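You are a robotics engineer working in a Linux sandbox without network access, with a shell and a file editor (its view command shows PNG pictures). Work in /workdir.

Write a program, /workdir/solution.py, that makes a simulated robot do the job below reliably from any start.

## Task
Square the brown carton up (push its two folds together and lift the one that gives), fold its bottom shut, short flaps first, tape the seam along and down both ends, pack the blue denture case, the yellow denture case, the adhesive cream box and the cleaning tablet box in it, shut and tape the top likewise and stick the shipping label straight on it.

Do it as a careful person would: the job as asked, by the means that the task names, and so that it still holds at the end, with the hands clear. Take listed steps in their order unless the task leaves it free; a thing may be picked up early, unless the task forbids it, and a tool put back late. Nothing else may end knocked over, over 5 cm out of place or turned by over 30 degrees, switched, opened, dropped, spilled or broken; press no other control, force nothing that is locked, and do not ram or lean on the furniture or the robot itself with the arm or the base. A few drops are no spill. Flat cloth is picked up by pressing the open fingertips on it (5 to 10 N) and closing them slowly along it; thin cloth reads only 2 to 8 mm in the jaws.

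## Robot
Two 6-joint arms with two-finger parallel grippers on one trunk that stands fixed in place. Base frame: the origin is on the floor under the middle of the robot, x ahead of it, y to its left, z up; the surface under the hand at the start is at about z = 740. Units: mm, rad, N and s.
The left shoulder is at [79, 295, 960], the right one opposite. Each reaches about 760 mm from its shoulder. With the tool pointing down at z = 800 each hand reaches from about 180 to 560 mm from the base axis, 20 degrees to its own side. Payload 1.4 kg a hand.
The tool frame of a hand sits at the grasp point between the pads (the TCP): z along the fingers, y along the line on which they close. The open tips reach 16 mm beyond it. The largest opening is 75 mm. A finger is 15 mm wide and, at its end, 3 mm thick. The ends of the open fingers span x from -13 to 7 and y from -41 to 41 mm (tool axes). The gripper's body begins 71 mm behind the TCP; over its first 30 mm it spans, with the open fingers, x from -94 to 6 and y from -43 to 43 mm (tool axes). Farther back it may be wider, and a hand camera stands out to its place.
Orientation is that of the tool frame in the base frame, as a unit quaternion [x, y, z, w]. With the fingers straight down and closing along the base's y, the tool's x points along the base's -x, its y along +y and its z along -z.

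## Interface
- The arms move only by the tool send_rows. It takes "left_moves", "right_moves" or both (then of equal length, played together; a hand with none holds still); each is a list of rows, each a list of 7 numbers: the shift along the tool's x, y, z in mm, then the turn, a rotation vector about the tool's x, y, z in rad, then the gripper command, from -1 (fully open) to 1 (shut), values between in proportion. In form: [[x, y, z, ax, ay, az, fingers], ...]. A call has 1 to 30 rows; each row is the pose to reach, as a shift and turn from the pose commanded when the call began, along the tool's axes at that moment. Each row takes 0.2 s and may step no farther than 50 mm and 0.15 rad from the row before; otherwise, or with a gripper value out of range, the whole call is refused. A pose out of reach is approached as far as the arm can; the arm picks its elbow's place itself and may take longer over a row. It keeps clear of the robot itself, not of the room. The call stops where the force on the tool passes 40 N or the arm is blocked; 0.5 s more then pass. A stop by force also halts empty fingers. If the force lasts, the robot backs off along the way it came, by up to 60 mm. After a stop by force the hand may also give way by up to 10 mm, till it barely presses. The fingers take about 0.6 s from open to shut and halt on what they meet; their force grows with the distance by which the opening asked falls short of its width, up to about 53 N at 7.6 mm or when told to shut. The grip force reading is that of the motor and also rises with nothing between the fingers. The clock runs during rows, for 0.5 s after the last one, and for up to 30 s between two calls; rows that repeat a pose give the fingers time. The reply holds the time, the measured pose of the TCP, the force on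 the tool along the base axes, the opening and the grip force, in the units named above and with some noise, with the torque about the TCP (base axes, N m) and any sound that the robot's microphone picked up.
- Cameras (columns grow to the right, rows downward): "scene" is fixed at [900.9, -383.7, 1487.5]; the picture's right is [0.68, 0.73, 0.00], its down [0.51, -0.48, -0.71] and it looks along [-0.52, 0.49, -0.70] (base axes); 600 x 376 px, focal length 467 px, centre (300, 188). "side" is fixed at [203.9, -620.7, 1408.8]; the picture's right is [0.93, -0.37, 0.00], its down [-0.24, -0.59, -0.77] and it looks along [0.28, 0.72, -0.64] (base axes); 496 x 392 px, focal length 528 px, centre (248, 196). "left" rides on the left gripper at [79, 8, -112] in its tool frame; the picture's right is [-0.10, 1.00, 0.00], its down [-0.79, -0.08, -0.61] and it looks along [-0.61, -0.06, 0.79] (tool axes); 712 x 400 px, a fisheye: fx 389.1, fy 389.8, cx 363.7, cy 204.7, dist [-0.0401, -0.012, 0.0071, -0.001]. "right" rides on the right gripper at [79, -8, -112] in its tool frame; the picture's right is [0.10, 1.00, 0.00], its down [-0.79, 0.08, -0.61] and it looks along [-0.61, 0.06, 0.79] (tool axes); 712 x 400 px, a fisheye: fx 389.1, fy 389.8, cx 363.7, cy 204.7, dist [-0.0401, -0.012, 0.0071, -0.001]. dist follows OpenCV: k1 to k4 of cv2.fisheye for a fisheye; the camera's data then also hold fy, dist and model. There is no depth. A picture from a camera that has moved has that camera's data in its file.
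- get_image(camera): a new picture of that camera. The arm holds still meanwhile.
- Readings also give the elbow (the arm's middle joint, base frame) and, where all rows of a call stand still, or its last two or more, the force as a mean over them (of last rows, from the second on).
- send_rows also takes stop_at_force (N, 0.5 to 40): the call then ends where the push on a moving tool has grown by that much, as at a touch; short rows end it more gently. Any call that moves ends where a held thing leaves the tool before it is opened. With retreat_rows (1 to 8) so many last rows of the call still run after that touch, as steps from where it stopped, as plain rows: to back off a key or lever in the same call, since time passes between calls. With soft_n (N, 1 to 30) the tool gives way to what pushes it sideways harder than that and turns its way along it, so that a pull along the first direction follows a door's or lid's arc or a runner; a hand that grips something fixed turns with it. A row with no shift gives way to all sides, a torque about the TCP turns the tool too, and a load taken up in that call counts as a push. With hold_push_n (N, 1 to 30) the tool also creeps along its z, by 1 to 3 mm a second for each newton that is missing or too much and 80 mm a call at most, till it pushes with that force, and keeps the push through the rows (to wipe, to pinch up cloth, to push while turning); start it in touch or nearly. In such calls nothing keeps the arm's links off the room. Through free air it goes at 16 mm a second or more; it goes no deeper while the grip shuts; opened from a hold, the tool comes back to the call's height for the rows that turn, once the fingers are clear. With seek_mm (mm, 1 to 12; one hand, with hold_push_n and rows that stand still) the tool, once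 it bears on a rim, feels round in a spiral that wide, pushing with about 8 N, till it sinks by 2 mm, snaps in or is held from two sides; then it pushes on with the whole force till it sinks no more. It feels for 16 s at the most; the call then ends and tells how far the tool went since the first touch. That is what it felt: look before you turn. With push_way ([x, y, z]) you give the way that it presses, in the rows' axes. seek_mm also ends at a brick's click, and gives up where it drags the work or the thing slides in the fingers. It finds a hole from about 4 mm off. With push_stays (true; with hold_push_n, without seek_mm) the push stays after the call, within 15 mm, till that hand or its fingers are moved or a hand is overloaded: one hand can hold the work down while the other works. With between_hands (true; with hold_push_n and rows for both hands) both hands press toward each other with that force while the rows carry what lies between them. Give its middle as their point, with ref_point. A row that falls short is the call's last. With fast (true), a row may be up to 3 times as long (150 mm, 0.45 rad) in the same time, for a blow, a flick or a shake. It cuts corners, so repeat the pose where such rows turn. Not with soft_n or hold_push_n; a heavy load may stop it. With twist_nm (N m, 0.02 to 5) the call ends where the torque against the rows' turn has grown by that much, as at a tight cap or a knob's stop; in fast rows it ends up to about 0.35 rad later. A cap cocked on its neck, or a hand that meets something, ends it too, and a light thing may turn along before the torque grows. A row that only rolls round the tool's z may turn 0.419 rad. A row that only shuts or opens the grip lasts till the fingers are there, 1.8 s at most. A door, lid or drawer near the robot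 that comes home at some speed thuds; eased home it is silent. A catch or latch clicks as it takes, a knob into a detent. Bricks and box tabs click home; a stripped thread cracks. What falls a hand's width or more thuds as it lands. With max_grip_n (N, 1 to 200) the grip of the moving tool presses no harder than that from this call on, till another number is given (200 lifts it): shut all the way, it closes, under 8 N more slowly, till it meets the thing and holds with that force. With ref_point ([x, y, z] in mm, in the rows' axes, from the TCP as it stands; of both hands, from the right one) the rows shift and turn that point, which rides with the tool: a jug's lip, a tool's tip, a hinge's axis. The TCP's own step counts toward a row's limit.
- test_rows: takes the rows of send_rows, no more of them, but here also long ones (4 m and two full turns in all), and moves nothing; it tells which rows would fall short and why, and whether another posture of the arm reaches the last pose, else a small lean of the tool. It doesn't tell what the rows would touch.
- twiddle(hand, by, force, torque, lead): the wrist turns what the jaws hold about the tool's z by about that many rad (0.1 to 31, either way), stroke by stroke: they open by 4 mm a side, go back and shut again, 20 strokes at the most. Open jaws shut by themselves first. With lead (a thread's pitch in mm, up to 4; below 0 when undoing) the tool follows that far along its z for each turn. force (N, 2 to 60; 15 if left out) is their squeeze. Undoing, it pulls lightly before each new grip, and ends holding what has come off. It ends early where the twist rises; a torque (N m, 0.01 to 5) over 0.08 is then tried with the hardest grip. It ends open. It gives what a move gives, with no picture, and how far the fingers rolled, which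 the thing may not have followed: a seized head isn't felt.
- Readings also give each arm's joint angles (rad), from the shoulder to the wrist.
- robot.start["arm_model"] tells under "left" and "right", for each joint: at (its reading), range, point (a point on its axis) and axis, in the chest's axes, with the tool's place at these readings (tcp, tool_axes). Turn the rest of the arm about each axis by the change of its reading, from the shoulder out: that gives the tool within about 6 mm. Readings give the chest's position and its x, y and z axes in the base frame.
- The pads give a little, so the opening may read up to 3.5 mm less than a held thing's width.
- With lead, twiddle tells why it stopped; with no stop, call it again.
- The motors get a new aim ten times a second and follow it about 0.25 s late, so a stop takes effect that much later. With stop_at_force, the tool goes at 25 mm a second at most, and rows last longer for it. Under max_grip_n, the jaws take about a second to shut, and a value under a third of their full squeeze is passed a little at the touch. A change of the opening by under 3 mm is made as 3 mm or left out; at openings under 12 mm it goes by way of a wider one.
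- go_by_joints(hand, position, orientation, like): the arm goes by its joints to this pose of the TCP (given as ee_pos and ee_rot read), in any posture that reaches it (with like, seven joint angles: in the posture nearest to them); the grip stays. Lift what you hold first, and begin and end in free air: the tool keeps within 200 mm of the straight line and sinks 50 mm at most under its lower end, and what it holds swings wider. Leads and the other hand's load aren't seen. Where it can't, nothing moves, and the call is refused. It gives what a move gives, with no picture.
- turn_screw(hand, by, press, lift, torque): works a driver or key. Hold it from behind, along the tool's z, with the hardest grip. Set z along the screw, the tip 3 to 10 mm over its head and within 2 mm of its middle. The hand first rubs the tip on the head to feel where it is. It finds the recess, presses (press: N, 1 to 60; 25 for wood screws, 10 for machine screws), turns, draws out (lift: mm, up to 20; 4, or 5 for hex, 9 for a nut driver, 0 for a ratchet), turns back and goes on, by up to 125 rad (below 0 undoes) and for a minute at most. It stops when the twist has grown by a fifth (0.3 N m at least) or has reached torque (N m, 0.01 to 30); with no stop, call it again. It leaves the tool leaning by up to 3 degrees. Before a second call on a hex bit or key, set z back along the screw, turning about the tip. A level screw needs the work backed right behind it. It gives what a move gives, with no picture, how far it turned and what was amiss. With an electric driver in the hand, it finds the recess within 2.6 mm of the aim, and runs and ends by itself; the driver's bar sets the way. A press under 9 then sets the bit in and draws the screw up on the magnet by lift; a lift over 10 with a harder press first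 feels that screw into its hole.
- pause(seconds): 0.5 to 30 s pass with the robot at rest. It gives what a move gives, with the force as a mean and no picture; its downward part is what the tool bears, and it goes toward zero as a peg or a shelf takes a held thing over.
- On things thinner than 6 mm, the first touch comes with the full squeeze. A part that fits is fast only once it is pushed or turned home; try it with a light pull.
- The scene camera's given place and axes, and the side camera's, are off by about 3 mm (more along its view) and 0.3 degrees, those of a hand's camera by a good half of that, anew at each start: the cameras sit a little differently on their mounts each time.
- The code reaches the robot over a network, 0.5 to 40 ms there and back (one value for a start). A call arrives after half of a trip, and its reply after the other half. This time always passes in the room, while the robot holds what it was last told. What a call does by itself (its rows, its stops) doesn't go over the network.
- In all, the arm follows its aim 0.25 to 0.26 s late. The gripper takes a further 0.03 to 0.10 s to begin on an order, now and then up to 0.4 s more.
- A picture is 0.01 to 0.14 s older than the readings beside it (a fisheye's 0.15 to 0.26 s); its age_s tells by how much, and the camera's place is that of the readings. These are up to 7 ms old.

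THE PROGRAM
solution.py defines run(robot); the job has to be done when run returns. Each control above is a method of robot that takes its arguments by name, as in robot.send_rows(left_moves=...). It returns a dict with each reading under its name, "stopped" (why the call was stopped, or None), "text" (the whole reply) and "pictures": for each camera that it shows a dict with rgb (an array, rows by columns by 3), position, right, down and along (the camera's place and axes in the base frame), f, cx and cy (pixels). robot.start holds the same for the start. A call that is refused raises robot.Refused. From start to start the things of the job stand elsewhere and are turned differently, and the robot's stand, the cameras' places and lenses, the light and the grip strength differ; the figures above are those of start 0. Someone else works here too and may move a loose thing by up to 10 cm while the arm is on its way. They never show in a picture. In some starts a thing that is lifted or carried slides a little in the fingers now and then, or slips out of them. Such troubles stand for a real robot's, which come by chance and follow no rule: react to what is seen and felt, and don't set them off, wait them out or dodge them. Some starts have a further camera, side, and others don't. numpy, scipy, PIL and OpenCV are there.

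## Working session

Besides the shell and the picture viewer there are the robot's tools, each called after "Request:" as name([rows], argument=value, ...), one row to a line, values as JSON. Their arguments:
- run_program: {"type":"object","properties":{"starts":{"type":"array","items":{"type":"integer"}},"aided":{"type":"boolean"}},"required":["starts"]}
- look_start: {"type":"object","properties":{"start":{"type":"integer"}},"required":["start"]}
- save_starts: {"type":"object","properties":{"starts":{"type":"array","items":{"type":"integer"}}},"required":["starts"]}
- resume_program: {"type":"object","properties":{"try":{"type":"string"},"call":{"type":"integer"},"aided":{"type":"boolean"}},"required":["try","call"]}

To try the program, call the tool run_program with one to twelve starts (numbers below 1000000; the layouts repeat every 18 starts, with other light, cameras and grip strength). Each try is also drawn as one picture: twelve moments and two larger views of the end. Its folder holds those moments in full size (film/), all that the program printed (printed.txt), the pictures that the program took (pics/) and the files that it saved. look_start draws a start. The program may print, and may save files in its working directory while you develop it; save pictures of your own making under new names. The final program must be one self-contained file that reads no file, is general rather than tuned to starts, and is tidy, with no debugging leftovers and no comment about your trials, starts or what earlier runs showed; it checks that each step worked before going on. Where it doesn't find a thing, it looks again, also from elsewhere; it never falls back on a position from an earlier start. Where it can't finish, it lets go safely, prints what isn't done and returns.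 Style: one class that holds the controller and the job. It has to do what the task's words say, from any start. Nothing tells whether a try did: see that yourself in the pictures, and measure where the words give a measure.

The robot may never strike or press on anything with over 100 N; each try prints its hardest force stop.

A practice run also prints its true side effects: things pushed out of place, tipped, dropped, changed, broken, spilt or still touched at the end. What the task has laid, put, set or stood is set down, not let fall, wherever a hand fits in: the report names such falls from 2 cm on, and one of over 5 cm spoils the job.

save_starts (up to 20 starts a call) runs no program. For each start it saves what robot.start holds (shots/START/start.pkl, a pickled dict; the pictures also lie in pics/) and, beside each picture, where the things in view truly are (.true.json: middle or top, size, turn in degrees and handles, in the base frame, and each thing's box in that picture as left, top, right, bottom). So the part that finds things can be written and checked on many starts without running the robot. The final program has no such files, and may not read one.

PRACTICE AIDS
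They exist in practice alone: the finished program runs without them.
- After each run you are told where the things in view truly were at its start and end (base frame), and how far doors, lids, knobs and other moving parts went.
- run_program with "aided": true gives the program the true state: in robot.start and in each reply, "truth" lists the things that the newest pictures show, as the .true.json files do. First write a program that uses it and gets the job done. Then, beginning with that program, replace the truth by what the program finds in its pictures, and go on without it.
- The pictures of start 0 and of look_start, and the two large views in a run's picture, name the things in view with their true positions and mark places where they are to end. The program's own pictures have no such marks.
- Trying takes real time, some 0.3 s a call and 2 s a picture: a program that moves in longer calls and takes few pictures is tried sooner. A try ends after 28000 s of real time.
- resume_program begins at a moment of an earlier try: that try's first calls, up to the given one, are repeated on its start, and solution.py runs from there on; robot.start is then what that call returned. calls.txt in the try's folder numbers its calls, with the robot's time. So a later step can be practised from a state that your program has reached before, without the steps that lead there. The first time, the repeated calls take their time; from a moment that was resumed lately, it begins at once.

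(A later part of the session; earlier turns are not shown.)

```bash
cd /workdir && cat f/00_head.py f/05_things.py
```

```text
"""Builds a flat carton, packs it, tapes it shut and labels it, with two soft arms.

Lengths are in mm, angles in degrees, forces in N. A pose is a pair of a place and axes, a box is a pose with half sizes.
The geometry takes any leading dimensions, so that whole paths, and many candidates for them, are worked out at once.
"""
import contextlib
import itertools

import cv2
import numpy as np
from scipy import ndimage
from scipy.spatial.transform import Rotation

rad, deg = np.radians, np.degrees
EX, EY, EZ = EYE = np.eye(3)
HANDS = ("left", "right")
SIDE = {"left": 1.0, "right": -1.0}
OTHER = {"left": "right", "right": "left"}
TABLE = 740.0

JOINT_LOW = np.array([-148, -88, 2, -88, 2, -118.0])
JOINT_HIGH = np.array([173, 118, 175, 88, 178, 118.0])
STIFFNESS = rad([80, 80, 80, 10, 10, 10])  # N m for each degree
MOST_TORQUE = np.array([5, 6, 5, 2.5, 2.5, 1.2])

# An arm's error: six joint offsets, its shift, its pitch, the wrist's softness, and its camera's shift and turn.
USUAL_ERROR = np.array([0, 0.6, 0, 1.0, 0, 0, 1, 0, 2, -0.8, 0.9, 0, 0, 0, 0, 0, 0])
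ERROR_SPREAD = np.array([0.4, 0.4, 0.4, 2.5, 2, 2.5, 2, 4, 1.5, 0.3, 0.2, 1.7, 1.7, 1.7, 0.17, 0.17, 0.17])

# Spheres (x, y, z, radius) in the tool's axes; a finger's y counts from its pad.
FINGER = np.array([(-3, 1.5, 14, 2), (5, 1.5, 14, 2), (-10, 3, 4, 3), (4, 3, 4, 3), (-19, 4, -6, 4), (3, 4, -6, 4), (-27, 6, -18, 6),
                   (1, 6, -18, 6), (-35, 8, -30, 8), (-1, 8, -30, 8), (-43, 14, -50, 14), (-7, 14, -50, 14), (-84, 14, -63, 12)])
PALM = np.array([(x, y, -77, 12) for x in (-83, -44, -5) for y in (-32, 0, 32)] + [(-44, 0, z, 31) for z in (-108, -132, -156, -180)]
                + [(x, 0, x / 7 - 134, 9) for x in range(-12, 70, 11)] + [(86, 0, -126, 21)])
TIP_SPHERES = 8
TIP, HEEL = np.array([0, 0, 16.0]), np.array([-5, 0, 16.0])
TRUNK = [(np.array(box[:3]), EYE, np.array(box[3:])) for box in (
    (0, 0, 825, 190, 440, 37), (0, 0, 1200, 40, 40, 400), (60, 300, 940, 52, 52, 85), (60, -300, 940, 52, 52, 85))]


def vec(*parts):
    return np.stack(np.broadcast_arrays(*parts), -1).astype(float)


def size(v):
    return np.linalg.norm(v, axis=-1)


def unit(v):
    return v / size(v)[..., None]


def times(amount, v):
    return np.asarray(amount)[..., None] * v


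def sin(angle):
    return np.sin(rad(angle))


def cos(angle):
    return np.cos(rad(angle))


def heading(v):
    return deg(np.arctan2(v[..., 1], v[..., 0]))


def wrap(angle, period=360):
    return (angle + period / 2) % period - period / 2


def turn(axis, angle):
    skew, angle = np.cross(EYE, np.asarray(axis)[..., None, :]), np.asarray(angle)[..., None, None]
    return EYE + sin(angle) * skew + (1 - cos(angle)) * (skew @ skew)


def spin(v):
    """The turn about v by its length."""
    return turn(v / (size(v)[..., None] + 1e-12), size(v))


def spun(axes):
    return deg(Rotation.from_matrix(axes.reshape(-1, 3, 3)).as_rotvec()).reshape(axes.shape[:-1])


def back(axes):
    return np.swapaxes(axes, -1, -2)


def apply(axes, v):
    return (axes @ np.asarray(v, float)[..., None])[..., 0]


def frame(z, y):
    z, y = np.broadcast_arrays(unit(z), y)
    y = unit(y - times((y * z).sum(-1), z))
    return np.stack([np.cross(y, z), y, z], -1)


def leaning(x, y, roll):
    """The tool pointing down, rolled about the vertical and then leant toward x and y."""
    return spin(vec(y, np.negative(x), 0)) @ turn(EZ, roll) @ frame(-EZ, EY)


def within(outer, inner):
    """A pose or box given in the axes of another pose."""
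    return (outer[0] + apply(outer[1], inner[0]), outer[1] @ inner[1], *inner[2:])


def inverse(pose):
    return -apply(back(pose[1]), pose[0]), back(pose[1])


def shifted(pose, by):
    return (pose[0] + by, *pose[1:])


def grown(box, by):
    return box[0], box[1], box[2] + by


def withdrawn(pose, by):
    """The tool drawn back along its fingers."""
    return pose[0] - times(by, pose[1][..., 2]), pose[1]


def tool_at(point, axes, spot=TIP):
    """The pose at which that spot of the tool lies on the point."""
    return point - apply(axes, spot), axes


def rows(path):
    """The path with as many places as axes, and at least one row."""
    shape = np.broadcast_shapes(path[0].shape[:-1], path[1].shape[:-2], (1,))
    return np.broadcast_to(path[0], shape + (3,)), np.broadcast_to(path[1], shape + (3, 3))


def row(path, index):
    places, axes = rows(path)
    return places[..., index, :], axes[..., index, :, :]


def joined(*paths):
    paths = [rows(path) for path in paths]
    lead = np.broadcast_shapes(*(path[0].shape[:-2] for path in paths))
    return tuple(np.concatenate([np.broadcast_to(path[k], lead + path[k].shape[-2 - k:]) for path in paths], -2 - k) for k in (0, 1))


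def least(*values):
    return np.min(np.broadcast_arrays(*values), 0)


def chain(hand, q):
    """The tool's pose, the axes behind joint 4, and the places of shoulder, elbow, joint 4 and wrist."""
    side = SIDE[hand]
    base = turn(EZ, -side * q[..., 0])
    points = [vec(60, 300 * side, 960) + 20 * base[..., 0]]
    for k, link in enumerate(((0, 0, 264), (-60, 0, 245), (0, 0, 74))):
        axes = base @ turn(EY, q[..., 1:k + 2].sum(-1))
        points.append(points[-1] + apply(axes, link))
    tool = axes @ turn(EX, side * (90 - q[..., 4])) @ turn(EZ, -side * q[..., 5])
    return (points[-1] + apply(tool, (44, 0, 166.3)), tool), axes, points


def solve(hand, pose):
    """The joint angles for a pose, and how much farther the arm could stretch."""
    side, forearm, crook = SIDE[hand], np.hypot(245, 60), deg(np.arctan2(60, 245))
    wrist = pose[0] - apply(pose[1], (44, 0, 166.3)) - vec(60, 300 * side, 960)
    axes = turn(EZ, -heading(wrist)) @ pose[1]
    lean, swing = (heading(axes[..., ::-2, 2]) + 30) % 360 - 30, deg(np.arcsin(np.clip(-axes[..., 1, 2], -1, 1)))
    roll = heading((turn(EX, -swing) @ turn(EY, -lean) @ axes)[..., 0])
    reach = vec(wrist[..., 2] - 74 * cos(lean), size(wrist[..., :2]) - 20 - 74 * sin(lean))
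    bend = deg(np.arccos(np.clip((size(reach) ** 2 - 264 ** 2 - forearm ** 2) / (2 * 264 * forearm), -1, 1)))
    upper = heading(reach) - heading(vec(264 + forearm * cos(bend), forearm * sin(bend)))
    q = vec(-side * heading(wrist), upper, bend + crook, lean - upper - bend - crook, 90 - side * swing, -side * roll)
    return q, 264 + forearm - size(reach)


def jacobian(hand, q, spot):
    """For each joint, how a spot of the tool shifts (m) and turns for each rad."""
    tool, axes, (shoulder, elbow, fourth, wrist) = chain(hand, q)
    side, point = SIDE[hand], tool[0] + apply(tool[1], spot)
    joints = [(-side * EZ, vec(60, 300 * side, 0)), (axes[..., 1], shoulder), (axes[..., 1], elbow), (axes[..., 1], fourth),
              (-side * axes[..., 0], wrist), (-side * tool[1][..., 2], wrist)]
    return np.stack([np.concatenate(np.broadcast_arrays(np.cross(axis, point - at) / 1000, axis), -1) for axis, at in joints], -2)


def burden(q):
    """The torques of the arm's own weight."""
    lean, swing = q[..., 1:4].sum(-1), q[..., 4] - 90
    wrist = sin(lean) * (0.69 + 0.62 * cos(swing))
    elbow = wrist + 4.5 * sin(q[..., 1] + q[..., 2] - 14)
    return vec(0, elbow + 7.2 * sin(q[..., 1]), elbow, wrist, 0.62 * sin(swing) * cos(lean), 0)


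def friction(q, torque):
    """The joints' friction while they exert that torque besides bearing the arm."""
    return (0.38, 0.35, 0.3, 0.06, 0.06, 0.07) + abs(burden(q) - torque) * (0, 0.1, 0.1, 0.04, 0.12, 0)


def sag(q, error):
    """How far the links stand from where the motors read, by their offsets and their weight."""
    torque = burden(q)
    return error[:6] + np.where(np.arange(6) < 3, 0.03 * torque, error[10] * (0.37 * torque + 0.12 * np.tanh(torque / 0.05)))


def mounting(error):
    pivot, axes = vec(60, 0, 960), turn(EY, error[9])
    return pivot + error[6:9] - axes @ pivot, axes


def true_pose(hand, q, error):
    return within(mounting(error), chain(hand, q + sag(q, error))[0])


def arm_error(hand, home, shares=0):
    """The error that is off the usual one by those shares of its spread. Its shift counts at the tool, in the home posture."""
    error = USUAL_ERROR + ERROR_SPREAD * shares
    error[6:9] += error[6:9] + chain(hand, home)[0][0] - true_pose(hand, home, error)[0]
    return error


def motor_angles(hand, pose, error):
    """What the motors read at a true pose, and the margin to the nearest limit."""
    q, spare = solve(hand, within(inverse(mounting(error)), pose))
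    q = q - sag(q - error[:6], error)
    return q, np.minimum(np.minimum(q - JOINT_LOW, JOINT_HIGH - q).min(-1), spare / 2)


def box_gap(spheres, box):
    """For each pose and sphere, its distance from the box."""
    local = np.abs((spheres[0] - np.asarray(box[0])[..., None, :]) @ box[1]) - box[2]
    return size(np.maximum(local, 0)) + np.minimum(local.max(-1), 0) - spheres[1]


def sphere_gap(one, other):
    square = (one[0] ** 2).sum(-1)[..., None] + (other[0] ** 2).sum(-1)[..., None, :] - 2 * one[0] @ back(other[0])
    return (np.sqrt(np.maximum(square, 0)) - one[1][:, None] - other[1]).min((-1, -2))


def all_of(spheres):
    """The spheres of a whole path as one set."""
    return spheres[0].reshape(1, -1, 3), np.resize(spheres[1], spheres[0].size // 3)


def search(score, *bounds, rounds=8, crowd=96):
    """The parameters within the bounds that score highest, and that score. score gets a column of values for each."""
    low, high = np.array(bounds, float).T
    chance = np.random.default_rng(0)
    tried = chance.uniform(low, high, (4 * crowd, len(low)))
    scores = score(*tried.T[..., None])
    for _ in range(rounds):
        top = np.argsort(-scores)[:crowd // 6]
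        tried, scores = tried[top], scores[top]
        parents = tried[chance.integers(len(top), size=crowd) ** 2 // len(top)]
        spread = (0.7 * tried.std(0) + 0.02 * (high - low)) * chance.uniform(0.1, 1, (crowd, 1))
        new = np.clip(parents + spread * chance.normal(size=parents.shape), low, high)
        tried, scores = np.vstack([tried, new]), np.r_[scores, score(*new.T[..., None])]
    return tried[scores.argmax()], scores.max()


FACINGS = (0, 90, 180, 270)


def hinge(facing, angle):
    """The hinge of the upper flap on the wall that faces that way, folded in by the angle: x out of the flap, z to its rim."""
    return within((0, turn(EZ, facing)), (vec(70, 0, 48) if facing % 180 else vec(95, 0, 44.5), turn(EY, np.negative(angle))))


def flap(carton, facing, angle):
    return within(within(carton, hinge(facing, angle)), (vec(0, 0, 35), EYE, vec(1.75, 95 if facing % 180 else 67, 35)))


def on_flap(carton, facing, angle, along, out):
    return within(within(carton, hinge(facing, angle)), (vec(3, along, out), EYE))[0]


def flap_grip(carton, facing, angle, slant, along, out=52, side=-1):
    """The jaws round a flap, the fingers slanting along its hinge. side tells which way round they are."""
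    return within(within(carton, hinge(facing, angle)), (vec(0, along, out), frame(vec(0, sin(slant), -cos(slant)), times(np.sign(side), EX))))


def across_seam(carton, along, out=0, up=0, lean=38):
    """The right hand's fingers lying across the seam, or drawn out from there, to keep the long flaps down."""
    return within(carton, tool_at(vec(along, 16 - out, 46 + up), frame(vec(0, sin(lean), -cos(lean)), EX), HEEL))


def body(carton, above=48):
    """The standing carton's box from the table up to that height over its middle."""
    below = carton[0][..., 2] - TABLE
    return within(carton, (vec(0, 0, (above - below) / 2), EYE, vec(97, 72, (above + below) / 2)))


# The tape gun's axes: x toward its roller, y toward its roll, z up as it lies.
ROLLER = vec(142, -47, 0)
GUN_WEIGHT = 4.7
GUN_SPHERES = np.array([(x, -15, 0, 18) for x in (-140, -112, -84, -56)] + [(35, 12, 0, 56), (-20, -15, -10, 22), (95, -30, -22, 12), (125, -25, 0, 14)]
                       + [(142, -47, z, 13) for z in (-17, 0, 17)])


# The roller's way over the carton: along, up, the gun's slope, and its push along and up.
SEAM = {"near end": [(-135, 70, 82, 0, 0), (-122, 12, 82, 0, 0), (-111, 12, 82, 0, 0), (-110, 12, 82, 4.5, 0), (-110, 42, 88, 4.5, 0)],
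        "near top": [(-111, 42, 88, 0, 0), (-118, 48, 88, 0, 0), (-112, 73, 88, 0, 0), (-86, 73, 88, 0, 0), (-84, 64, 88, 0, 0), (-84, 63, 88, 0, -5), (-40, 63, 85, 0, -5)],
        "top": [(86, 63, 42, 0, -6), (86, 64, 42, 0, 0)],
        "far end": [(97, 71, 40, 0, 0), (121, 64, 36, 0, 0), (121, 40, 36, 0, 0), (111, 38, 36, 0, 0), (110, 38, 36, -4.5, 0), (110, 12, 36, -4.5, 0)],
        "cut": [(112, 12, 62, -4, 0)]}


def gun_grip(facing):
    """The jaws round the gun's handle, with the hand's camera toward the roller (1) or away from it (-1)."""
    return vec(-52 + 8 * facing, -16.5, -7), frame(-EZ, -facing * EY)


def gun_on(carton, along, up, slope, across=0, yaw=0, tilt=0):
    """The gun with its roller at that place in the plane of the seam."""
    return within(carton, tool_at(vec(along, across, up), spin(vec(tilt, 0, yaw)) @ frame(EY, vec(-sin(slope), 0, cos(slope))), ROLLER))


GOODS = {"blue denture case": vec(78, 58, 36), "yellow denture case": vec(78, 58, 36), "cleaning tablet box": vec(70, 45, 34),
         "adhesive cream box": vec(105, 30, 24)}
# Where each lies in the carton: along, across, the height under it, its turn, and its play lengthwise.
SLOTS = dict(zip(GOODS, ((53, 0, -42, 90, 20), (-28, -29, -42, 0, 5), (-28, 34, -42, 0, 5), (-17, 0, -6, 90, 5))))
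SPREAD = -15
CORNERS = vec(*np.meshgrid((-1, 1), (-1, 1), (-1, 1), indexing="ij")).reshape(8, 3)
BULKS = {None: np.zeros((0, 4)), "gun": GUN_SPHERES, **{name: np.c_[CORNERS * (whole / 2 - 8), np.full(8, 12)] for name, whole in GOODS.items()}}


def spheres_at(path, spheres):
    return path[0][..., None, :] + spheres[:, :3] @ back(path[1]), spheres[:, 3]


def walls(carton):
    """The open carton's sides and flaps."""
    return [box for facing in FACINGS for box in (
        within(within(carton, hinge(facing, 0)), (vec(1, 0, -48), EYE, vec(2, 97 if facing % 180 else 72, 48))), flap(carton, facing, SPREAD * (facing % 180 > 0)))]


def resting(place, axes, half):
    """A tilted box with its lowest corner at the place's height."""
    return place + times(apply(np.abs(axes), half)[..., 2], EZ), axes


def label_grip(label, pitch, yaw, side, back=0):
    """The jaws above and below the label's near end. The label's x points to its far end."""
    return within(label, tool_at(vec(-41 - back, 0, 0), turn(EY, pitch) @ turn(EZ, yaw) @ frame(EX, times(np.sign(side), EZ))))


# What stands round the work, in the axes of the bench: the room's wall, its door's lever and the leaflet on its easel.
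FURNITURE = {"wall": (vec(0, 898, 400), EYE, vec(2000, 500, 1000)), "lever": (vec(-355, 385, 281), EYE, vec(80, 28, 18)),
             "leaflet": within((vec(329, 75, 133), turn(EY, 35)), (vec(100, 0, 0), EYE, vec(108, 216, 168)))}
BENCH_EDGE = -165
# The edges of the bench and of the mat on it: their ends, and the direction across them.
BENCH_RIMS = [(np.linspace(*ends, 30), across) for *ends, across in (
    ((-165, -410, 0), (-165, -10, 0), EX), ((-165, 0, 0), (-165, 400, 0), EX), ((-160, -420, 0), (440, -420, 0), EY),
    ((-160, 405, 0), (340, 405, 0), EY), ((447, -410, 0), (447, -140, 0), EX))]


def level(x, y, yaw, z=TABLE):
    return vec(x, y, z), turn(EZ, yaw)


def placing(pose):
    return vec(*pose[0][:2], heading(pose[1][:, 0]))


def apart(one, other):
    """How far two poses differ, in mm and degrees together."""
    return np.hypot(size(one[0] - other[0]), size(spun(one[1] @ back(other[1]))))


def between(first, last, share):
    return first[0] + times(share, last[0] - first[0]), spin(times(share, spun(last[1] @ back(first[1])))) @ first[1]


def outline(path, half, count=5):
    """Points along the edges of a box that goes along the path."""
    points = np.array([point for point in itertools.product(np.linspace(-1, 1, count), repeat=3) if sorted(np.abs(point))[1] == 1])
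    return spheres_at(rows(path), np.c_[points * half, np.zeros(len(points))])


def clearance(spheres, boxes):
    return least(*(box_gap(spheres, box).min((-1, -2)) for box in boxes))


def panels(carton, shear=0, upper=(0, 0, 0, 0), lower=(0, 0, 0, 0)):
    """The walls and flaps of a carton that is out of square by the shear, with the flaps folded in by those angles."""
    boxes = []
    for facing, *angles in zip(FACINGS, upper, lower):
        long = facing % 180 > 0
        wall = within(carton, (turn(EZ, facing + shear * long)[..., 0] * (70 if long else 95), turn(EZ, facing + shear * (not long))))
        boxes.append(within(wall, (vec(1.75, 0, 0), EYE, vec(1.75, 95 if long else 70, 48))))
        for end, angle in zip((1, -1), angles):
            crease = within(wall, (vec(0, 0, end * (48 if long else 44.5)), turn(EY, -end * np.asarray(angle))))
            boxes.append(within(crease, (vec(1.75, 0, 35 * end), EYE, vec(1.75, 95 if long else 64, 35))))
    return boxes


def lying(flat, angle):
    """The carton on a long wall, with its bottom toward the robot, opened by the angle from where it lay flat."""
    return within(flat, (vec(0, 70 - 70 * cos(angle), 3.5 + 70 * sin(angle)), frame(-EX, EZ)))


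def flat_under(x, y, yaw, angle=2):
    """Where the carton lay flat, from where its middle is."""
    return within(level(x, y, yaw), (vec(0, 70 * cos(angle) - 70, 0), EYE))


def flat_panels(x, y, yaw, angle=2):
    return panels(lying(flat_under(x, y, yaw, angle), angle), angle - 90)


# For squaring: the corner of each hand that lies in its fold, and the jaws' opening.
FOLD_SPOT = {"left": vec(7, -3, 16), "right": vec(7, -13, 16)}
FOLD_JAWS = {"left": 0, "right": 26}


def at_fold(flat, hand, along, lean, angle=2, slide=0, out=0, up=0):
    """The hand at its fold, or that far out of it and over it, when the carton has opened by the angle."""
    if hand == "left":
        point, lean = vec(along, 165 - slide + out + 0 * angle, 3.2 + up), (lean[0], lean[1] - slide / 6)
    else:
        point = vec(along, -25 - 140 * cos(angle) - slide - out, 4.4 + 140 * sin(angle) + up)
    return within(flat, tool_at(point, turn(EX, lean[1]) @ leaning(lean[0], 0, 0), FOLD_SPOT[hand]))


# The boxes that bear each thing's colour, and the height at which it lies.
CASE = [(np.zeros(3), EYE, vec(*half, 18)) for half in ((39, 19), (35.5, 25.5), (29, 29))]
SHAPES = {"gun": ([(vec(x, -16.5, 0), EYE, vec(16.2, 10.3, 15.5)) for x in (-137, -104.5, -72, -39.5)]
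                  + [(vec(35, 9.5, 25), turn(EZ, yaw), vec(34, 14, 1)) for yaw in (0, 45, 90, 135)], 29),
          "label": ([(np.zeros(3), EYE, vec(57, 38, 0.3))], 75), "blue denture case": (CASE, 18), "yellow denture case": (CASE, 18),
          "cleaning tablet box": ([(np.zeros(3), EYE, vec(35, 22.5, 17))], 17), "adhesive cream box": ([(11.5 * EZ, EYE, vec(52.5, 15, 0.5))], 12)}
# The boxes that the arms keep clear of. The label's first is its feeder.
HULLS = {"gun": [(vec(-87, -16, 0), EYE, vec(67, 12, 18)), (vec(35, 10, 0), EYE, vec(53, 53, 29)), (vec(115, -35, 0), EYE, vec(40, 25, 29))],
         "label": [(vec(26, 0, -37), EYE, vec(59, 60, 38)), *SHAPES["label"][0]], **{name: [(np.zeros(3), EYE, whole / 2)] for name, whole in GOODS.items()}}


def shape(name, pose):
    return [within(pose, box) for box in SHAPES[name][0]]
```

```bash
cd /workdir && cat f/20_arm.py f/30_look.py
```

```text
class Packer:
    """The controller of both arms, and the job."""

    def __init__(self, robot):
        self.robot, self.now = robot, robot.start
        self.home = {hand: self.angles(hand) for hand in HANDS}
        self.error = {hand: arm_error(hand, self.home[hand]) for hand in HANDS}
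        self.sent = {hand: self.reading(hand) for hand in HANDS}
        self.goal = {hand: self.pose(hand) for hand in HANDS}
        self.opening = {hand: min(self.now[hand + "_opening"], 75) for hand in HANDS}
        self.bias = {hand: np.zeros(6) for hand in HANDS}
        self.drag = {hand: np.zeros(6) for hand in HANDS}
        self.push = {hand: (np.zeros(3), TIP) for hand in HANDS}
        self.rub = {hand: np.zeros(3) for hand in HANDS}
        self.held, self.seat, self.carried, self.weight = {}, {}, {}, {}
        self.mount = {hand: within(inverse(chain(hand, self.home[hand])[0]), camera_pose(self.now["pictures"][hand])) for hand in HANDS}
        self.offset = {camera: np.zeros(3) for camera in self.now["pictures"] if camera not in HANDS}
        self.grey, self.at, self.things, self.load, self.heard = {}, {}, {}, {}, ""
        self.upper, self.lower, self.shear, self.maybe = np.zeros(4), np.zeros(4), -88, []
        self.bench, self.gun_home = level(420, 110, 0), None
        for hand in HANDS:
            self.hold(hand, None)

    # The arms

    def call(self, name, **arguments):
        self.now = {**self.now, **getattr(self.robot, name)(**arguments)}
        self.heard += "".join(line for line in self.now["text"].splitlines() if line.startswith("heard"))
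        self.noted(name, arguments)  #DEV

    def reading(self, hand):
        return vec(*self.now[hand + "_ee_pos"]), Rotation.from_quat(self.now[hand + "_ee_rot"]).as_matrix()

    def angles(self, hand):
        return deg(np.delete(self.now[hand + "_joint angles"], 2))

    def lag(self, hand):
        return solve(hand, self.sent[hand])[0] - self.angles(hand)

    def link_angles(self, hand):
        """The motors' angles, less what the gears give under the load."""
        lag = self.lag(hand)
        return self.angles(hand) - 0.04 * lag - vec(0.12, 0, 0, 0, 0, 0) * np.tanh(10 * lag)

    def pose(self, hand):
        return true_pose(hand, self.link_angles(hand), self.error[hand])

    def point(self, hand, spot=TIP):
        return within(self.pose(hand), (spot, EYE))[0]

    def behind(self, hand):
        return size(self.pose(hand)[0] - self.goal[hand][0])

    def torque(self, hand, q, load):
        return apply(jacobian(hand, q, load[1])[..., :3], load[0])

    def resume(self, hand):
        """Makes the pose where the hand stands its command again."""
        place, axes = self.sent[hand] = self.reading(hand)
        try:
            self.call("go_by_joints", hand=hand, position=place.tolist(), orientation=Rotation.from_matrix(axes).as_quat().tolist())
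        except self.robot.Refused:
            pass
        self.goal[hand], self.bias[hand] = self.pose(hand), np.zeros(6)

    def send(self, paths, **options):
        """Plays the paths' rows, each led by as much as friction and loads hold the arm back."""
        commands = {}
        for hand, path in paths.items():
            q = motor_angles(hand, joined(self.goal[hand], path), self.error[hand])[0]
            drags = []
            for change in np.diff(q, axis=0):
                self.drag[hand] = np.clip(self.drag[hand] + change / 0.2, -1, 1)
                drags.append(self.drag[hand])
            before = solve(hand, self.sent[hand])[0]
            loads = self.weight[hand], (self.push[hand][0] + self.rub[hand], self.push[hand][1])
            torque = sum(self.torque(hand, q, load) for load in loads)
            lead = self.bias[hand] + (torque + 0.75 * friction(q, torque) * (drags[:1] + drags)) / STIFFNESS
            lead += times(np.linspace(1, 0, len(q)) ** 2, before - q[0] - lead[0])
            commands[hand], self.goal[hand] = np.clip(q + lead, JOINT_LOW + 0.3, JOINT_HIGH - 0.3), row(path, -1)
        poses = [chain(hand, q)[0] for hand, q in commands.items()]
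        strides = np.max([np.maximum(size(np.diff(p, axis=0)) / 45, size(spun(back(R[:-1]) @ R[1:])) / 8) for p, R in poses], 0)
        marks = np.concatenate([k + np.arange(1, n + 1) / n for k, n in enumerate(strides.astype(int) + 1)])
        for part in np.array_split(marks, -(-len(marks) // 30)):
            moves = {}
            for hand, q in commands.items():
                path = chain(hand, vec(*(np.interp(part, np.arange(len(q)), joint) for joint in q.T)))[0]
                place, axes = within(inverse(self.sent[hand]), path)
                moves[hand + "_moves"] = np.c_[place, rad(spun(axes)), np.full(len(part), 1 - self.opening[hand] / 37.5)].tolist()
                self.sent[hand] = row(path, -1)
            self.call("send_rows", **moves, **options)
            if self.now["stopped"] or "out of reach" in self.now["text"]:
                let_go = "left the tool" in self.now["text"]
                for hand in paths:
                    self.resume(hand)
                reached = sum(size(rows(path)[0] - self.goal[hand][0]) for hand, path in paths.items()).argmin()
                return let_go and self.send({hand: row(path, slice(reached, None)) for hand, path in paths.items()}, **options)
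        return True

    def spaced(self, paths, step):
        """The paths from the hands' goals on, with equal numbers of rows at most one step apart."""
        count = max(len(rows(path)[0]) for path in paths.values())
        ways = {hand: joined(self.goal[hand], row(path, np.minimum(np.arange(count), len(rows(path)[0]) - 1))) for hand, path in paths.items()}
        legs = {hand: (np.diff(p, axis=0), spun(R[1:] @ back(R[:-1]))) for hand, (p, R) in ways.items()}
        steps = np.max([np.maximum(size(shift) / step, size(swing) / min(step / 2.5, 7)) for shift, swing in legs.values()], 0).astype(int) + 1
        leg, share = np.repeat(np.arange(count), steps), np.concatenate([np.arange(1, n + 1) / n for n in steps])
        return {hand: (p[leg] + times(share, legs[hand][0][leg]), spin(times(share, legs[hand][1][leg])) @ R[leg]) for hand, (p, R) in ways.items()}

    def move(self, step=15, **paths):
        return self.send(self.spaced(paths, step))

    def correct(self, hand):
        """Leads the arm on by what it still lacks of its goal; while it pushes, only by a force across the push."""
        q, (force, spot) = self.link_angles(hand), self.push[hand]
        lack = motor_angles(hand, self.goal[hand], self.error[hand])[0] - q
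        if force.any():
            motion, plane = jacobian(hand, q, spot)[:, :3], np.linalg.svd(force[None])[2][1:]
            motion = motion @ plane.T
            rub = plane @ self.rub[hand] + 0.7 * np.linalg.solve(motion.T @ (motion / STIFFNESS[:, None]), lack @ motion)
            self.rub[hand] = rub @ plane / max(1, size(rub) / 12)
        else:
            torque = STIFFNESS * (self.bias[hand] + 0.8 * lack)
            self.bias[hand] = torque / max(1, *np.abs(torque / MOST_TORQUE)) / STIFFNESS

    def settle(self, *hands, rounds=2):
        for _ in range(rounds):
            for hand in hands:
                self.correct(hand)
            self.send({hand: self.goal[hand] for hand in hands})

    def follow(self, step=8, **paths):
        """Goes along the paths row by row, and corrects the arms after each. It ends where one is held back."""
        paths = self.spaced(paths, step)
        for k in range(len(next(iter(paths.values()))[0])):
            if not self.send({hand: row(path, k) for hand, path in paths.items()}) or max(map(self.behind, paths)) > 25:
                say("BLOCKED", self.calls, *map(self.behind, paths))  #DEV
                if getattr(self, "strict", 0) and "truth" in self.now and type(self.robot).__name__ != "Fake": self.show("", "lr"); self.peek(); raise SystemError("blocked")  #DEV
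                return False
            for hand in paths:
                self.correct(hand)
        return True

    def press(self, hand, force, spot=TIP):
        self.push[hand], self.rub[hand] = (np.array(force, float), spot), self.rub[hand] * np.any(force)

    def relax(self, *hands):
        for hand in hands:
            self.push[hand], self.rub[hand], self.bias[hand] = (np.zeros(3), TIP), np.zeros(3), np.zeros(6)

    def jaws(self, hand, opening, **options):
        self.opening[hand] = opening
        self.send({hand: row(self.goal[hand], [0] * 5)}, **options)
        return self.now[hand + "_opening"]

    def hold(self, hand, name, seat=(np.zeros(3), EYE)):
        """Notes what the hand carries, and how that sits in it."""
        self.held[hand], self.seat[hand], self.things[name] = name, seat, []
        self.carried[hand] = np.c_[spheres_at(seat, BULKS[name])]
        self.weight[hand] = GUN_WEIGHT * (name == "gun") * EZ, within(seat, (18 * EX, EYE))[0]

    def holding(self, hand, path):
        """The tool's path that takes what it carries along that path."""
        return within(path, inverse(self.seat[hand]))

    def lay(self, hand, pose):
        """Sets what the hand carries down on the table."""
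        name, grip = self.held[hand], self.holding(hand, pose)
        self.travel(hand, shifted(grip, 50 * EZ))
        self.follow(12, **{hand: shifted(grip, times(vec(42, 4), EZ))})
        self.hold(hand, None)
        self.relax(hand)
        self.move(5, **{hand: grip})
        self.jaws(hand, min(self.now[hand + "_opening"] + 34, 75), max_grip_n=200)
        self.move(**{hand: withdrawn(grip, 70)})
        self.put(name, pose)

    # Keeping clear

    def spheres(self, hand, path, opening=0):
        """Spheres that cover the arm along a path, the fingertips first, and its margin to the limits."""
        path = rows(path)
        q, margin = motor_angles(hand, path, self.error[hand])
        finger = FINGER + (0, opening / 2, 0, 0)
        tool = np.vstack([np.stack([finger, finger * (1, -1, 1, 1)], 1).reshape(-1, 4), PALM, self.carried[hand]])
        _, axes, (shoulder, elbow, fourth, wrist) = chain(hand, q + self.error[hand][:6])
        forearm = -230 * (axes @ turn(EY, -q[..., 3]))[..., 2]
        arm = [(wrist - 62 * axes[..., 0], 42), ((wrist + fourth) / 2 - 45 * axes[..., 0], 30), (elbow, 48), (0.4 * shoulder + 0.6 * elbow, 38)]
        arm += [(fourth + share * forearm, 43) for share in np.linspace(0, 1, 5)]
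        links = np.stack([centre for centre, _ in arm], -2) + self.error[hand][6:9]
        centres = np.concatenate([path[0][..., None, :] + tool[:, :3] @ back(path[1]), links], -2)
        return centres, np.r_[tool[:, 3], [radius for _, radius in arm]], margin

    def standing(self, hand):
        return self.spheres(hand, self.goal[hand], self.opening[hand])

    def room(self, *without):
        return TRUNK + [box for name, boxes in self.things.items() if name not in without for box in boxes]

    def put(self, name, pose):
        self.at[name], self.things[name] = pose, [within(pose, box) for box in HULLS[name]]

    def put_carton(self, pose, upper=None):
        """Notes where the carton is, and how the flaps at the end that its z points to stand."""
        self.upper = self.upper if upper is None else vec(*upper)
        below = 48 + 70 * cos(self.lower.min())
        bulk = vec(0, 0, 24 - below / 2), EYE, vec(97 + 70 * abs(sin(self.shear)), 3 + 70 * cos(self.shear), 24 + below / 2)
        self.at["carton"], self.things["carton"] = pose, [within(pose, bulk), *panels(pose, self.shear, self.upper)[1::3]]

    def gaps(self, spheres, boxes, arms=(), table=TABLE):
        """For each pose, the least distance from the limits, the table, the boxes and other arms."""
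        return least(2.5 * spheres[2] - 5, (spheres[0][..., 2] - spheres[1]).min(-1) - table,
                     *(box_gap(spheres, box).min(-1) for box in boxes), *(sphere_gap(spheres, arm) - 6 for arm in arms))

    def slant_gaps(self, spheres, *boxes):
        """The same for boxes that the fingertips touch: near the tips, a small distance counts for more."""
        share = np.clip(size(spheres[0] - spheres[0][..., :4, :].mean(-2, keepdims=True)) / 150, 0.05, 1)
        return least(*((box_gap(spheres, box) / share)[..., TIP_SPHERES:].min(-1) for box in boxes))

    def plan_pair(self, arm, *bounds):
        """For each hand, the parameters at which arm gives it the best score, with its spheres clear of the other's."""
        ways, others = {}, []
        for hand in HANDS * 2:
            def score(*way):
                spheres, own = arm(hand, *way)
                return own + least(30, *(sphere_gap(spheres, other).min(-1) for other in others)) - 30

            ways[hand], best = search(score, *bounds, crowd=64)
            others = [arm(hand, *ways[hand][:, None, None])[0]]
            say("pair", hand, ways[hand], best)  #DEV
        return ways

    def travel(self, hand, pose, opening=None, tries=2):
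        """Goes through free air, along a curve of the joints that keeps clear of everything."""
        opening = self.opening[hand] if opening is None else opening
        boxes, other = self.room(), [self.standing(OTHER[hand])]
        first, last = motor_angles(hand, joined(self.goal[hand], pose), self.error[hand])[0]

        def curve(bulge, count=19):
            t, bulge = np.linspace(0, 1, count)[:, None], vec(*bulge)
            q = first + (last - first) * t + 3 * t * (1 - t) * ((1 - t) * bulge[..., :6] + t * bulge[..., 6:])
            return true_pose(hand, np.clip(q, JOINT_LOW, JOINT_HIGH), self.error[hand])

        def score(*bulge):
            path = curve(bulge)
            gaps = self.gaps(self.spheres(hand, path, max(opening, self.opening[hand])), boxes, other)
            run = np.cumsum(size(np.diff(path[0], axis=-2, prepend=path[0][..., :1, :])), -1)
            wanted = least(35, gaps[..., :1] + run / 4, gaps[..., -1:] + (run[..., -1:] - run) / 4)
            return (gaps - wanted).min(-1) - np.abs(vec(*bulge)).sum((-1, -2)) / 25 - run[..., -1] / 100

        bulge, best = np.zeros(12), score(*np.zeros((12, 1, 1)))[0]
        for reach in (20, 45, 80):
            if best < -9 - reach / 10:
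                bulge, best = max((bulge, best), search(score, *[(-reach, reach)] * 12, crowd=48, rounds=10), key=lambda found: found[1])
        say("travel", hand, round(best), self.gaps(self.spheres(hand, curve(bulge), opening), boxes, other)[::3].round()) if best < -22 or self.gaps(self.spheres(hand, pose, opening), boxes, other) < -3 else 0  #DEV
        if best < -70 or self.gaps(self.spheres(hand, pose, opening), boxes, other) < -25:
            raise RuntimeError(f"the {hand} arm finds no way")
        self.relax(hand)
        self.opening[hand] = opening
        path = curve(bulge, 41)
        count = int(np.maximum(size(np.diff(path[0], axis=0)) / 28, size(spun(path[1][1:] @ back(path[1][:-1]))) / 6).sum()) + 3
        if not self.send({hand: row(curve(bulge, count), slice(1, None))}) and apart(self.goal[hand], pose) > 30:
            if tries == 1:
                raise RuntimeError(f"the {hand} arm is stopped on its way")
            self.travel(hand, pose, tries=tries - 1)

    def travel_both(self, poses, opening):
        first = max(HANDS, key=lambda hand: sphere_gap(self.spheres(hand, poses[hand], opening), self.standing(OTHER[hand])).min())
        self.make_way(first, poses[first])
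        for hand in first, OTHER[first]:
            self.travel(hand, poses[hand], opening)

    def make_way(self, hand, path, *avoid):
        """Takes the other hand aside if it is near this one's path, the way there, or those spheres."""
        ends = motor_angles(hand, joined(self.goal[hand], row(path, 0)), self.error[hand])[0]
        avoid = *avoid, self.spheres(hand, joined(true_pose(hand, np.linspace(*ends, 5)[2:4], self.error[hand]), path), 45)
        if min(sphere_gap(all_of(spheres), self.standing(OTHER[hand])).min() for spheres in avoid) < 45:
            self.watch(OTHER[hand], self.at["carton"][0], *avoid, far=450)

    # Seeing

    def lens(self, hand, q, error):
        return within(true_pose(hand, q, error), (self.mount[hand][0] + error[11:14], spin(error[14:]) @ self.mount[hand][1]))

    def view(self, camera):
        """The camera's latest picture at its true pose, with the arms marked as hiding what is behind them."""
        view = view_of(camera, self.now["pictures"][camera])
        if camera in HANDS:
            view["angles"] = solve(camera, within(view["pose"], inverse(self.mount[camera])))[0] + self.link_angles(camera) - self.angles(camera)
            view["pose"] = self.lens(camera, view["angles"], self.error[camera])
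            finger = FINGER_RIM + (0, self.now[camera + "_opening"] / 2, 0)
            for rim in finger, finger * (1, -1, 1), PALM_RIM:
                cover_hull(view, self.point(camera, rim))
            view["clear nearby"] = view["clear"].copy()
        else:
            view["pose"] = shifted(view["pose"], self.offset[camera])
        for hand in HANDS:
            centres, radii, _ = self.spheres(hand, self.pose(hand), self.now[hand + "_opening"])
            own = 2 * len(FINGER) + len(PALM)
            shown = slice(own, own + len(self.carried[hand])) if hand == camera else slice(None)
            cover_spheres(view, centres[0, shown], radii[shown] + 7)
        self.keep(view)  #DEV
        return view

    def look(self, *cameras):
        self.call("pause", seconds=0.5)
        TRUTH.clear()  #DEV
        views = []
        for camera in cameras or (*HANDS, *self.offset):
            self.call("get_image", camera=camera)
            views.append(self.view(camera))
        return views

    def balance(self, views):
        """Finds each camera's grey from how it shows the flat carton."""
        points = within(self.bench, (vec(*np.mgrid[-170:130:8, -220:220:8], 10).reshape(-1, 3), EYE))[0]
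        for camera in {view["camera"] for view in views}:
            rgb = np.vstack([colour(view, to_pixels(view, points)) for view in views if view["camera"] == camera] + [np.tile(70 * CARD, (9, 1))])
            red, green, blue = rgb.T
            self.grey[camera] = np.median(rgb[(red > blue + 30) & (red > 1.25 * blue) & (red < 2.1 * blue) & (red < 1.35 * green)], 0) / CARD

    def hiding(self, name):
        """The boxes that may hide the thing, with what is in and on the carton."""
        return self.room(name) + [grown(within(within(self.at["carton"], pose), HULLS[other][-1]), 4) for other, pose in self.load.items()]

    def sight(self, view, points, hiding):
        """The colours at those points, and whether they are in plain view."""
        pixels, rays, grey = to_pixels(view, points), points - view["pose"][0], self.grey[view["camera"]]
        plain = np.all([sample(view["clear"], pixels) > 0.99] + [entry(view["pose"][0], rays, box) > 1 for box in hiding], 0)
        return np.minimum(colour(view, pixels) / grey, 250 / grey.max()), plain

    def find(self, name, model, views):
        """The place and turn at which the thing's colour best fills its outline and no more, as seen from above."""
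        boxes, room = model(0, 0, np.arange(0, 360, 10)), self.hiding(name)
        top = max(np.max(box[0][..., 2] + apply(abs(box[1]), box[2])[..., 2]) for box in boxes)
        grid = within(self.bench, (vec(*np.mgrid[-270:401:5, -470:471:5], top - TABLE - 3), EYE))[0]
        votes, count = -0.3, 0.6
        for view in views:
            rgb, plain = self.sight(view, grid.reshape(-1, 3), room)
            votes, count = votes + plain * likeness(rgb, name), count + plain
        chart, near = np.float32(votes / count).reshape(grid.shape[:2]), vec(*np.mgrid[-210:211:5, -210:211:5], 0)
        outlines = np.float32(meeting(1e5 * EZ, near.reshape(-1, 3) - 1e5 * EZ, boxes)).reshape(-1, *near.shape[:2])
        rings = [cv2.dilate(outline, None, iterations=3) - outline for outline in outlines]
        filled = np.array([cv2.filter2D(chart, -1, outline / outline.sum() - 0.6 * ring / ring.sum()) for outline, ring in zip(outlines, rings)])
        k, i, j = np.argwhere(filled == filled[:, 20:-20, 20:-20].max())[0]
        return *grid[i, j, :2], wrap(10 * k + heading(self.bench[1][:, 0]))

    def fit(self, name, model, guess, spans, views, hiding=None):
        """The model's parameters at which its boxes best cover the thing's colour, and how well they do."""
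        guess, spans, chance = vec(*guess), vec(*spans), np.random.default_rng(0)
        best, hiding = guess, self.hiding(name) if hiding is None else hiding

        def samples(reach, blur=4, count=2400):
            boxes = model(*(best + reach * spans * chance.uniform(-1, 1, (count // len(model(*best)), len(best)))).T)
            shares = chance.uniform(-2, 2, (len(boxes), count // len(boxes), 3)).clip(-1, 1)
            points = np.vstack([box[0] + apply(box[1], share * box[2]) for box, share in zip(boxes, shares)])
            points += chance.normal(0, blur, points.shape)
            for view in views:
                rgb, plain = self.sight(view, points, hiding)
                if plain.sum() > 9:
                    eye, worth = view["pose"][0], 1 if view["camera"] in HANDS else 0.5
                    yield eye, points[plain] - eye, worth * likeness(rgb[plain], name)

        for reach in 1, 1, 0.5, 0.25, 0.12, 0.06:
            seen = list(samples(reach))
            for step in reach * np.diag(spans)[spans > 0]:
                tried = best + np.linspace(-1, 1, 9)[:, None] * step
                boxes = model(*tried.T)
                best = tried[np.argmax(sum(meeting(eye, rays, boxes) @ like for eye, rays, like in seen) - 8 * size((tried - guess) / (spans + 1e-9)) ** 2)]
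        boxes = [shifted(box, 2 * CORNERS) for box in model(*best)]
        seen = [(meeting(eye, rays, boxes).mean(0), like) for eye, rays, like in samples(0, 9)]
        inside, outside = (sum(like[hit == side].sum() for hit, like in seen) / (30 + sum(abs(like[hit == side]).sum() for hit, like in seen)) for side in (1, 0))
        return best, (inside - outside) / 2

    def find_bench(self, views, near, span):
        """Finds the bench by its edges, and with it what stands round it."""
        def score(x, y, yaw):
            total = 0
            for view, (rim, across) in itertools.product(views, BENCH_RIMS):
                pixels = [to_pixels(view, within(level(x, y, yaw), (rim + side * width * across, EYE))[0]) for side in (-1, 1)]
                step = np.subtract(*(np.log(colour(view, side) + 10) for side in pixels))
                plain = least(*(sample(view["clear"], side) for side in pixels))
                total = total + size(times(plain, np.clip(5 * step - 4 * step.mean(-1, keepdims=True), -0.3, 0.3)).mean(-2))
            return total

        for width, reach in (20, span), (7, (20, 20, 4)):
            near = search(score, *zip(np.subtract(near, reach), np.add(near, reach)))[0]
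        self.bench = level(*near)
        self.things.update({name: [within(self.bench, box)] for name, box in FURNITURE.items()})
        self.balance(views)
        return near

    def watch(self, hand, target, *avoid, far=400):
        """Brings a free hand to its own side, clear of those spheres, with its camera on the target."""
        room, others = self.room(), [self.standing(OTHER[hand]), *map(all_of, avoid)]

        def score(away, *lean):
            pose = aimed(target, away, leaning(*lean))
            off = size(within(pose, (LENS, EYE))[0] - target - far * vec(-0.35, 0.5 * SIDE[hand], 0.8))
            return (least(self.gaps(self.spheres(hand, pose, 75), room, others), 45) - off / 8 - abs(lean[2]) / 10)[:, 0]

        (away, *lean), best = search(score, (far - 60, far + 200), (-30, 70), (-60, 60), (-120, 120), crowd=48)
        say("watch", hand, vec(away, *lean), best) if best < 15 else 0  #DEV
        self.travel(hand, aimed(target, away, leaning(*lean)), 75)

    def survey(self, hand):
        """Pictures of the table from postures that differ as much as they can."""
        u, v, far, *lean = np.random.default_rng(0).uniform((-40, -200, 270, -50, -70, -180), (160, 240, 420, 80, 70, 180), (5000, 6)).T
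        poses = aimed(within(self.bench, (vec(u, v, 0), EYE))[0], far, leaning(*lean), 28)
        free = np.flatnonzero(self.gaps(self.spheres(hand, poses), self.room(), [self.standing(OTHER[hand])]) > 35)
        q, chosen, views = motor_angles(hand, poses, self.error[hand])[0], [free[0]], []
        while len(chosen) < 14:
            chosen.append(free[size((q[free, None] - q[chosen]) * (2, 2, 2, 1.5, 1.5, 1)).min(1).argmax()])
        while chosen:
            nearest = chosen.pop(abs(q[chosen] - self.angles(hand)).max(1).argmin())
            self.travel(hand, row(poses, nearest), 0)
            views += self.look(hand)
        return views

    def calibrate(self, views):
        """Finds the arms' errors, and the wrist's play in each view, at which the rays to the same spots meet best."""
        pairs, q = matches(views), np.reshape([view["angles"] for view in views], (2, -1, 6))

        def lenses(shares):
            poses = []
            for hand, angles, share in zip(HANDS, q.copy(), shares.reshape(2, -1)):
                self.error[hand] = arm_error(hand, self.home[hand], share[:len(USUAL_ERROR)])
                angles[:, 3:] += 0.12 * share[len(USUAL_ERROR):].reshape(-1, 3)
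                poses.append(self.lens(hand, angles, self.error[hand]))
            return joined(*poses)

        steps = np.eye(2 * len(USUAL_ERROR) + 3 * len(views))
        shares = np.zeros(len(steps))
        for blur in 25, 12, 6, 3, 1.5, 0.8, 0.8:
            miss, likely = crossing(*lenses(shares), pairs)
            weight = likely / (blur + miss ** 2 / blur)
            slopes = np.array([crossing(*lenses(shares + step / 1000), pairs)[0] - miss for step in steps]) * 1000 * weight
            shares -= np.linalg.solve(slopes @ slopes.T + steps, slopes @ (miss * weight) + shares)
        for view, *pose in zip(views, *lenses(shares)):
            view["pose"] = pose
        say("pairs", len(pairs), (likely & (abs(miss) < 1.5)).sum(), "%.2f" % np.median(abs(miss[likely & (abs(miss) < 3)])))  #DEV
```

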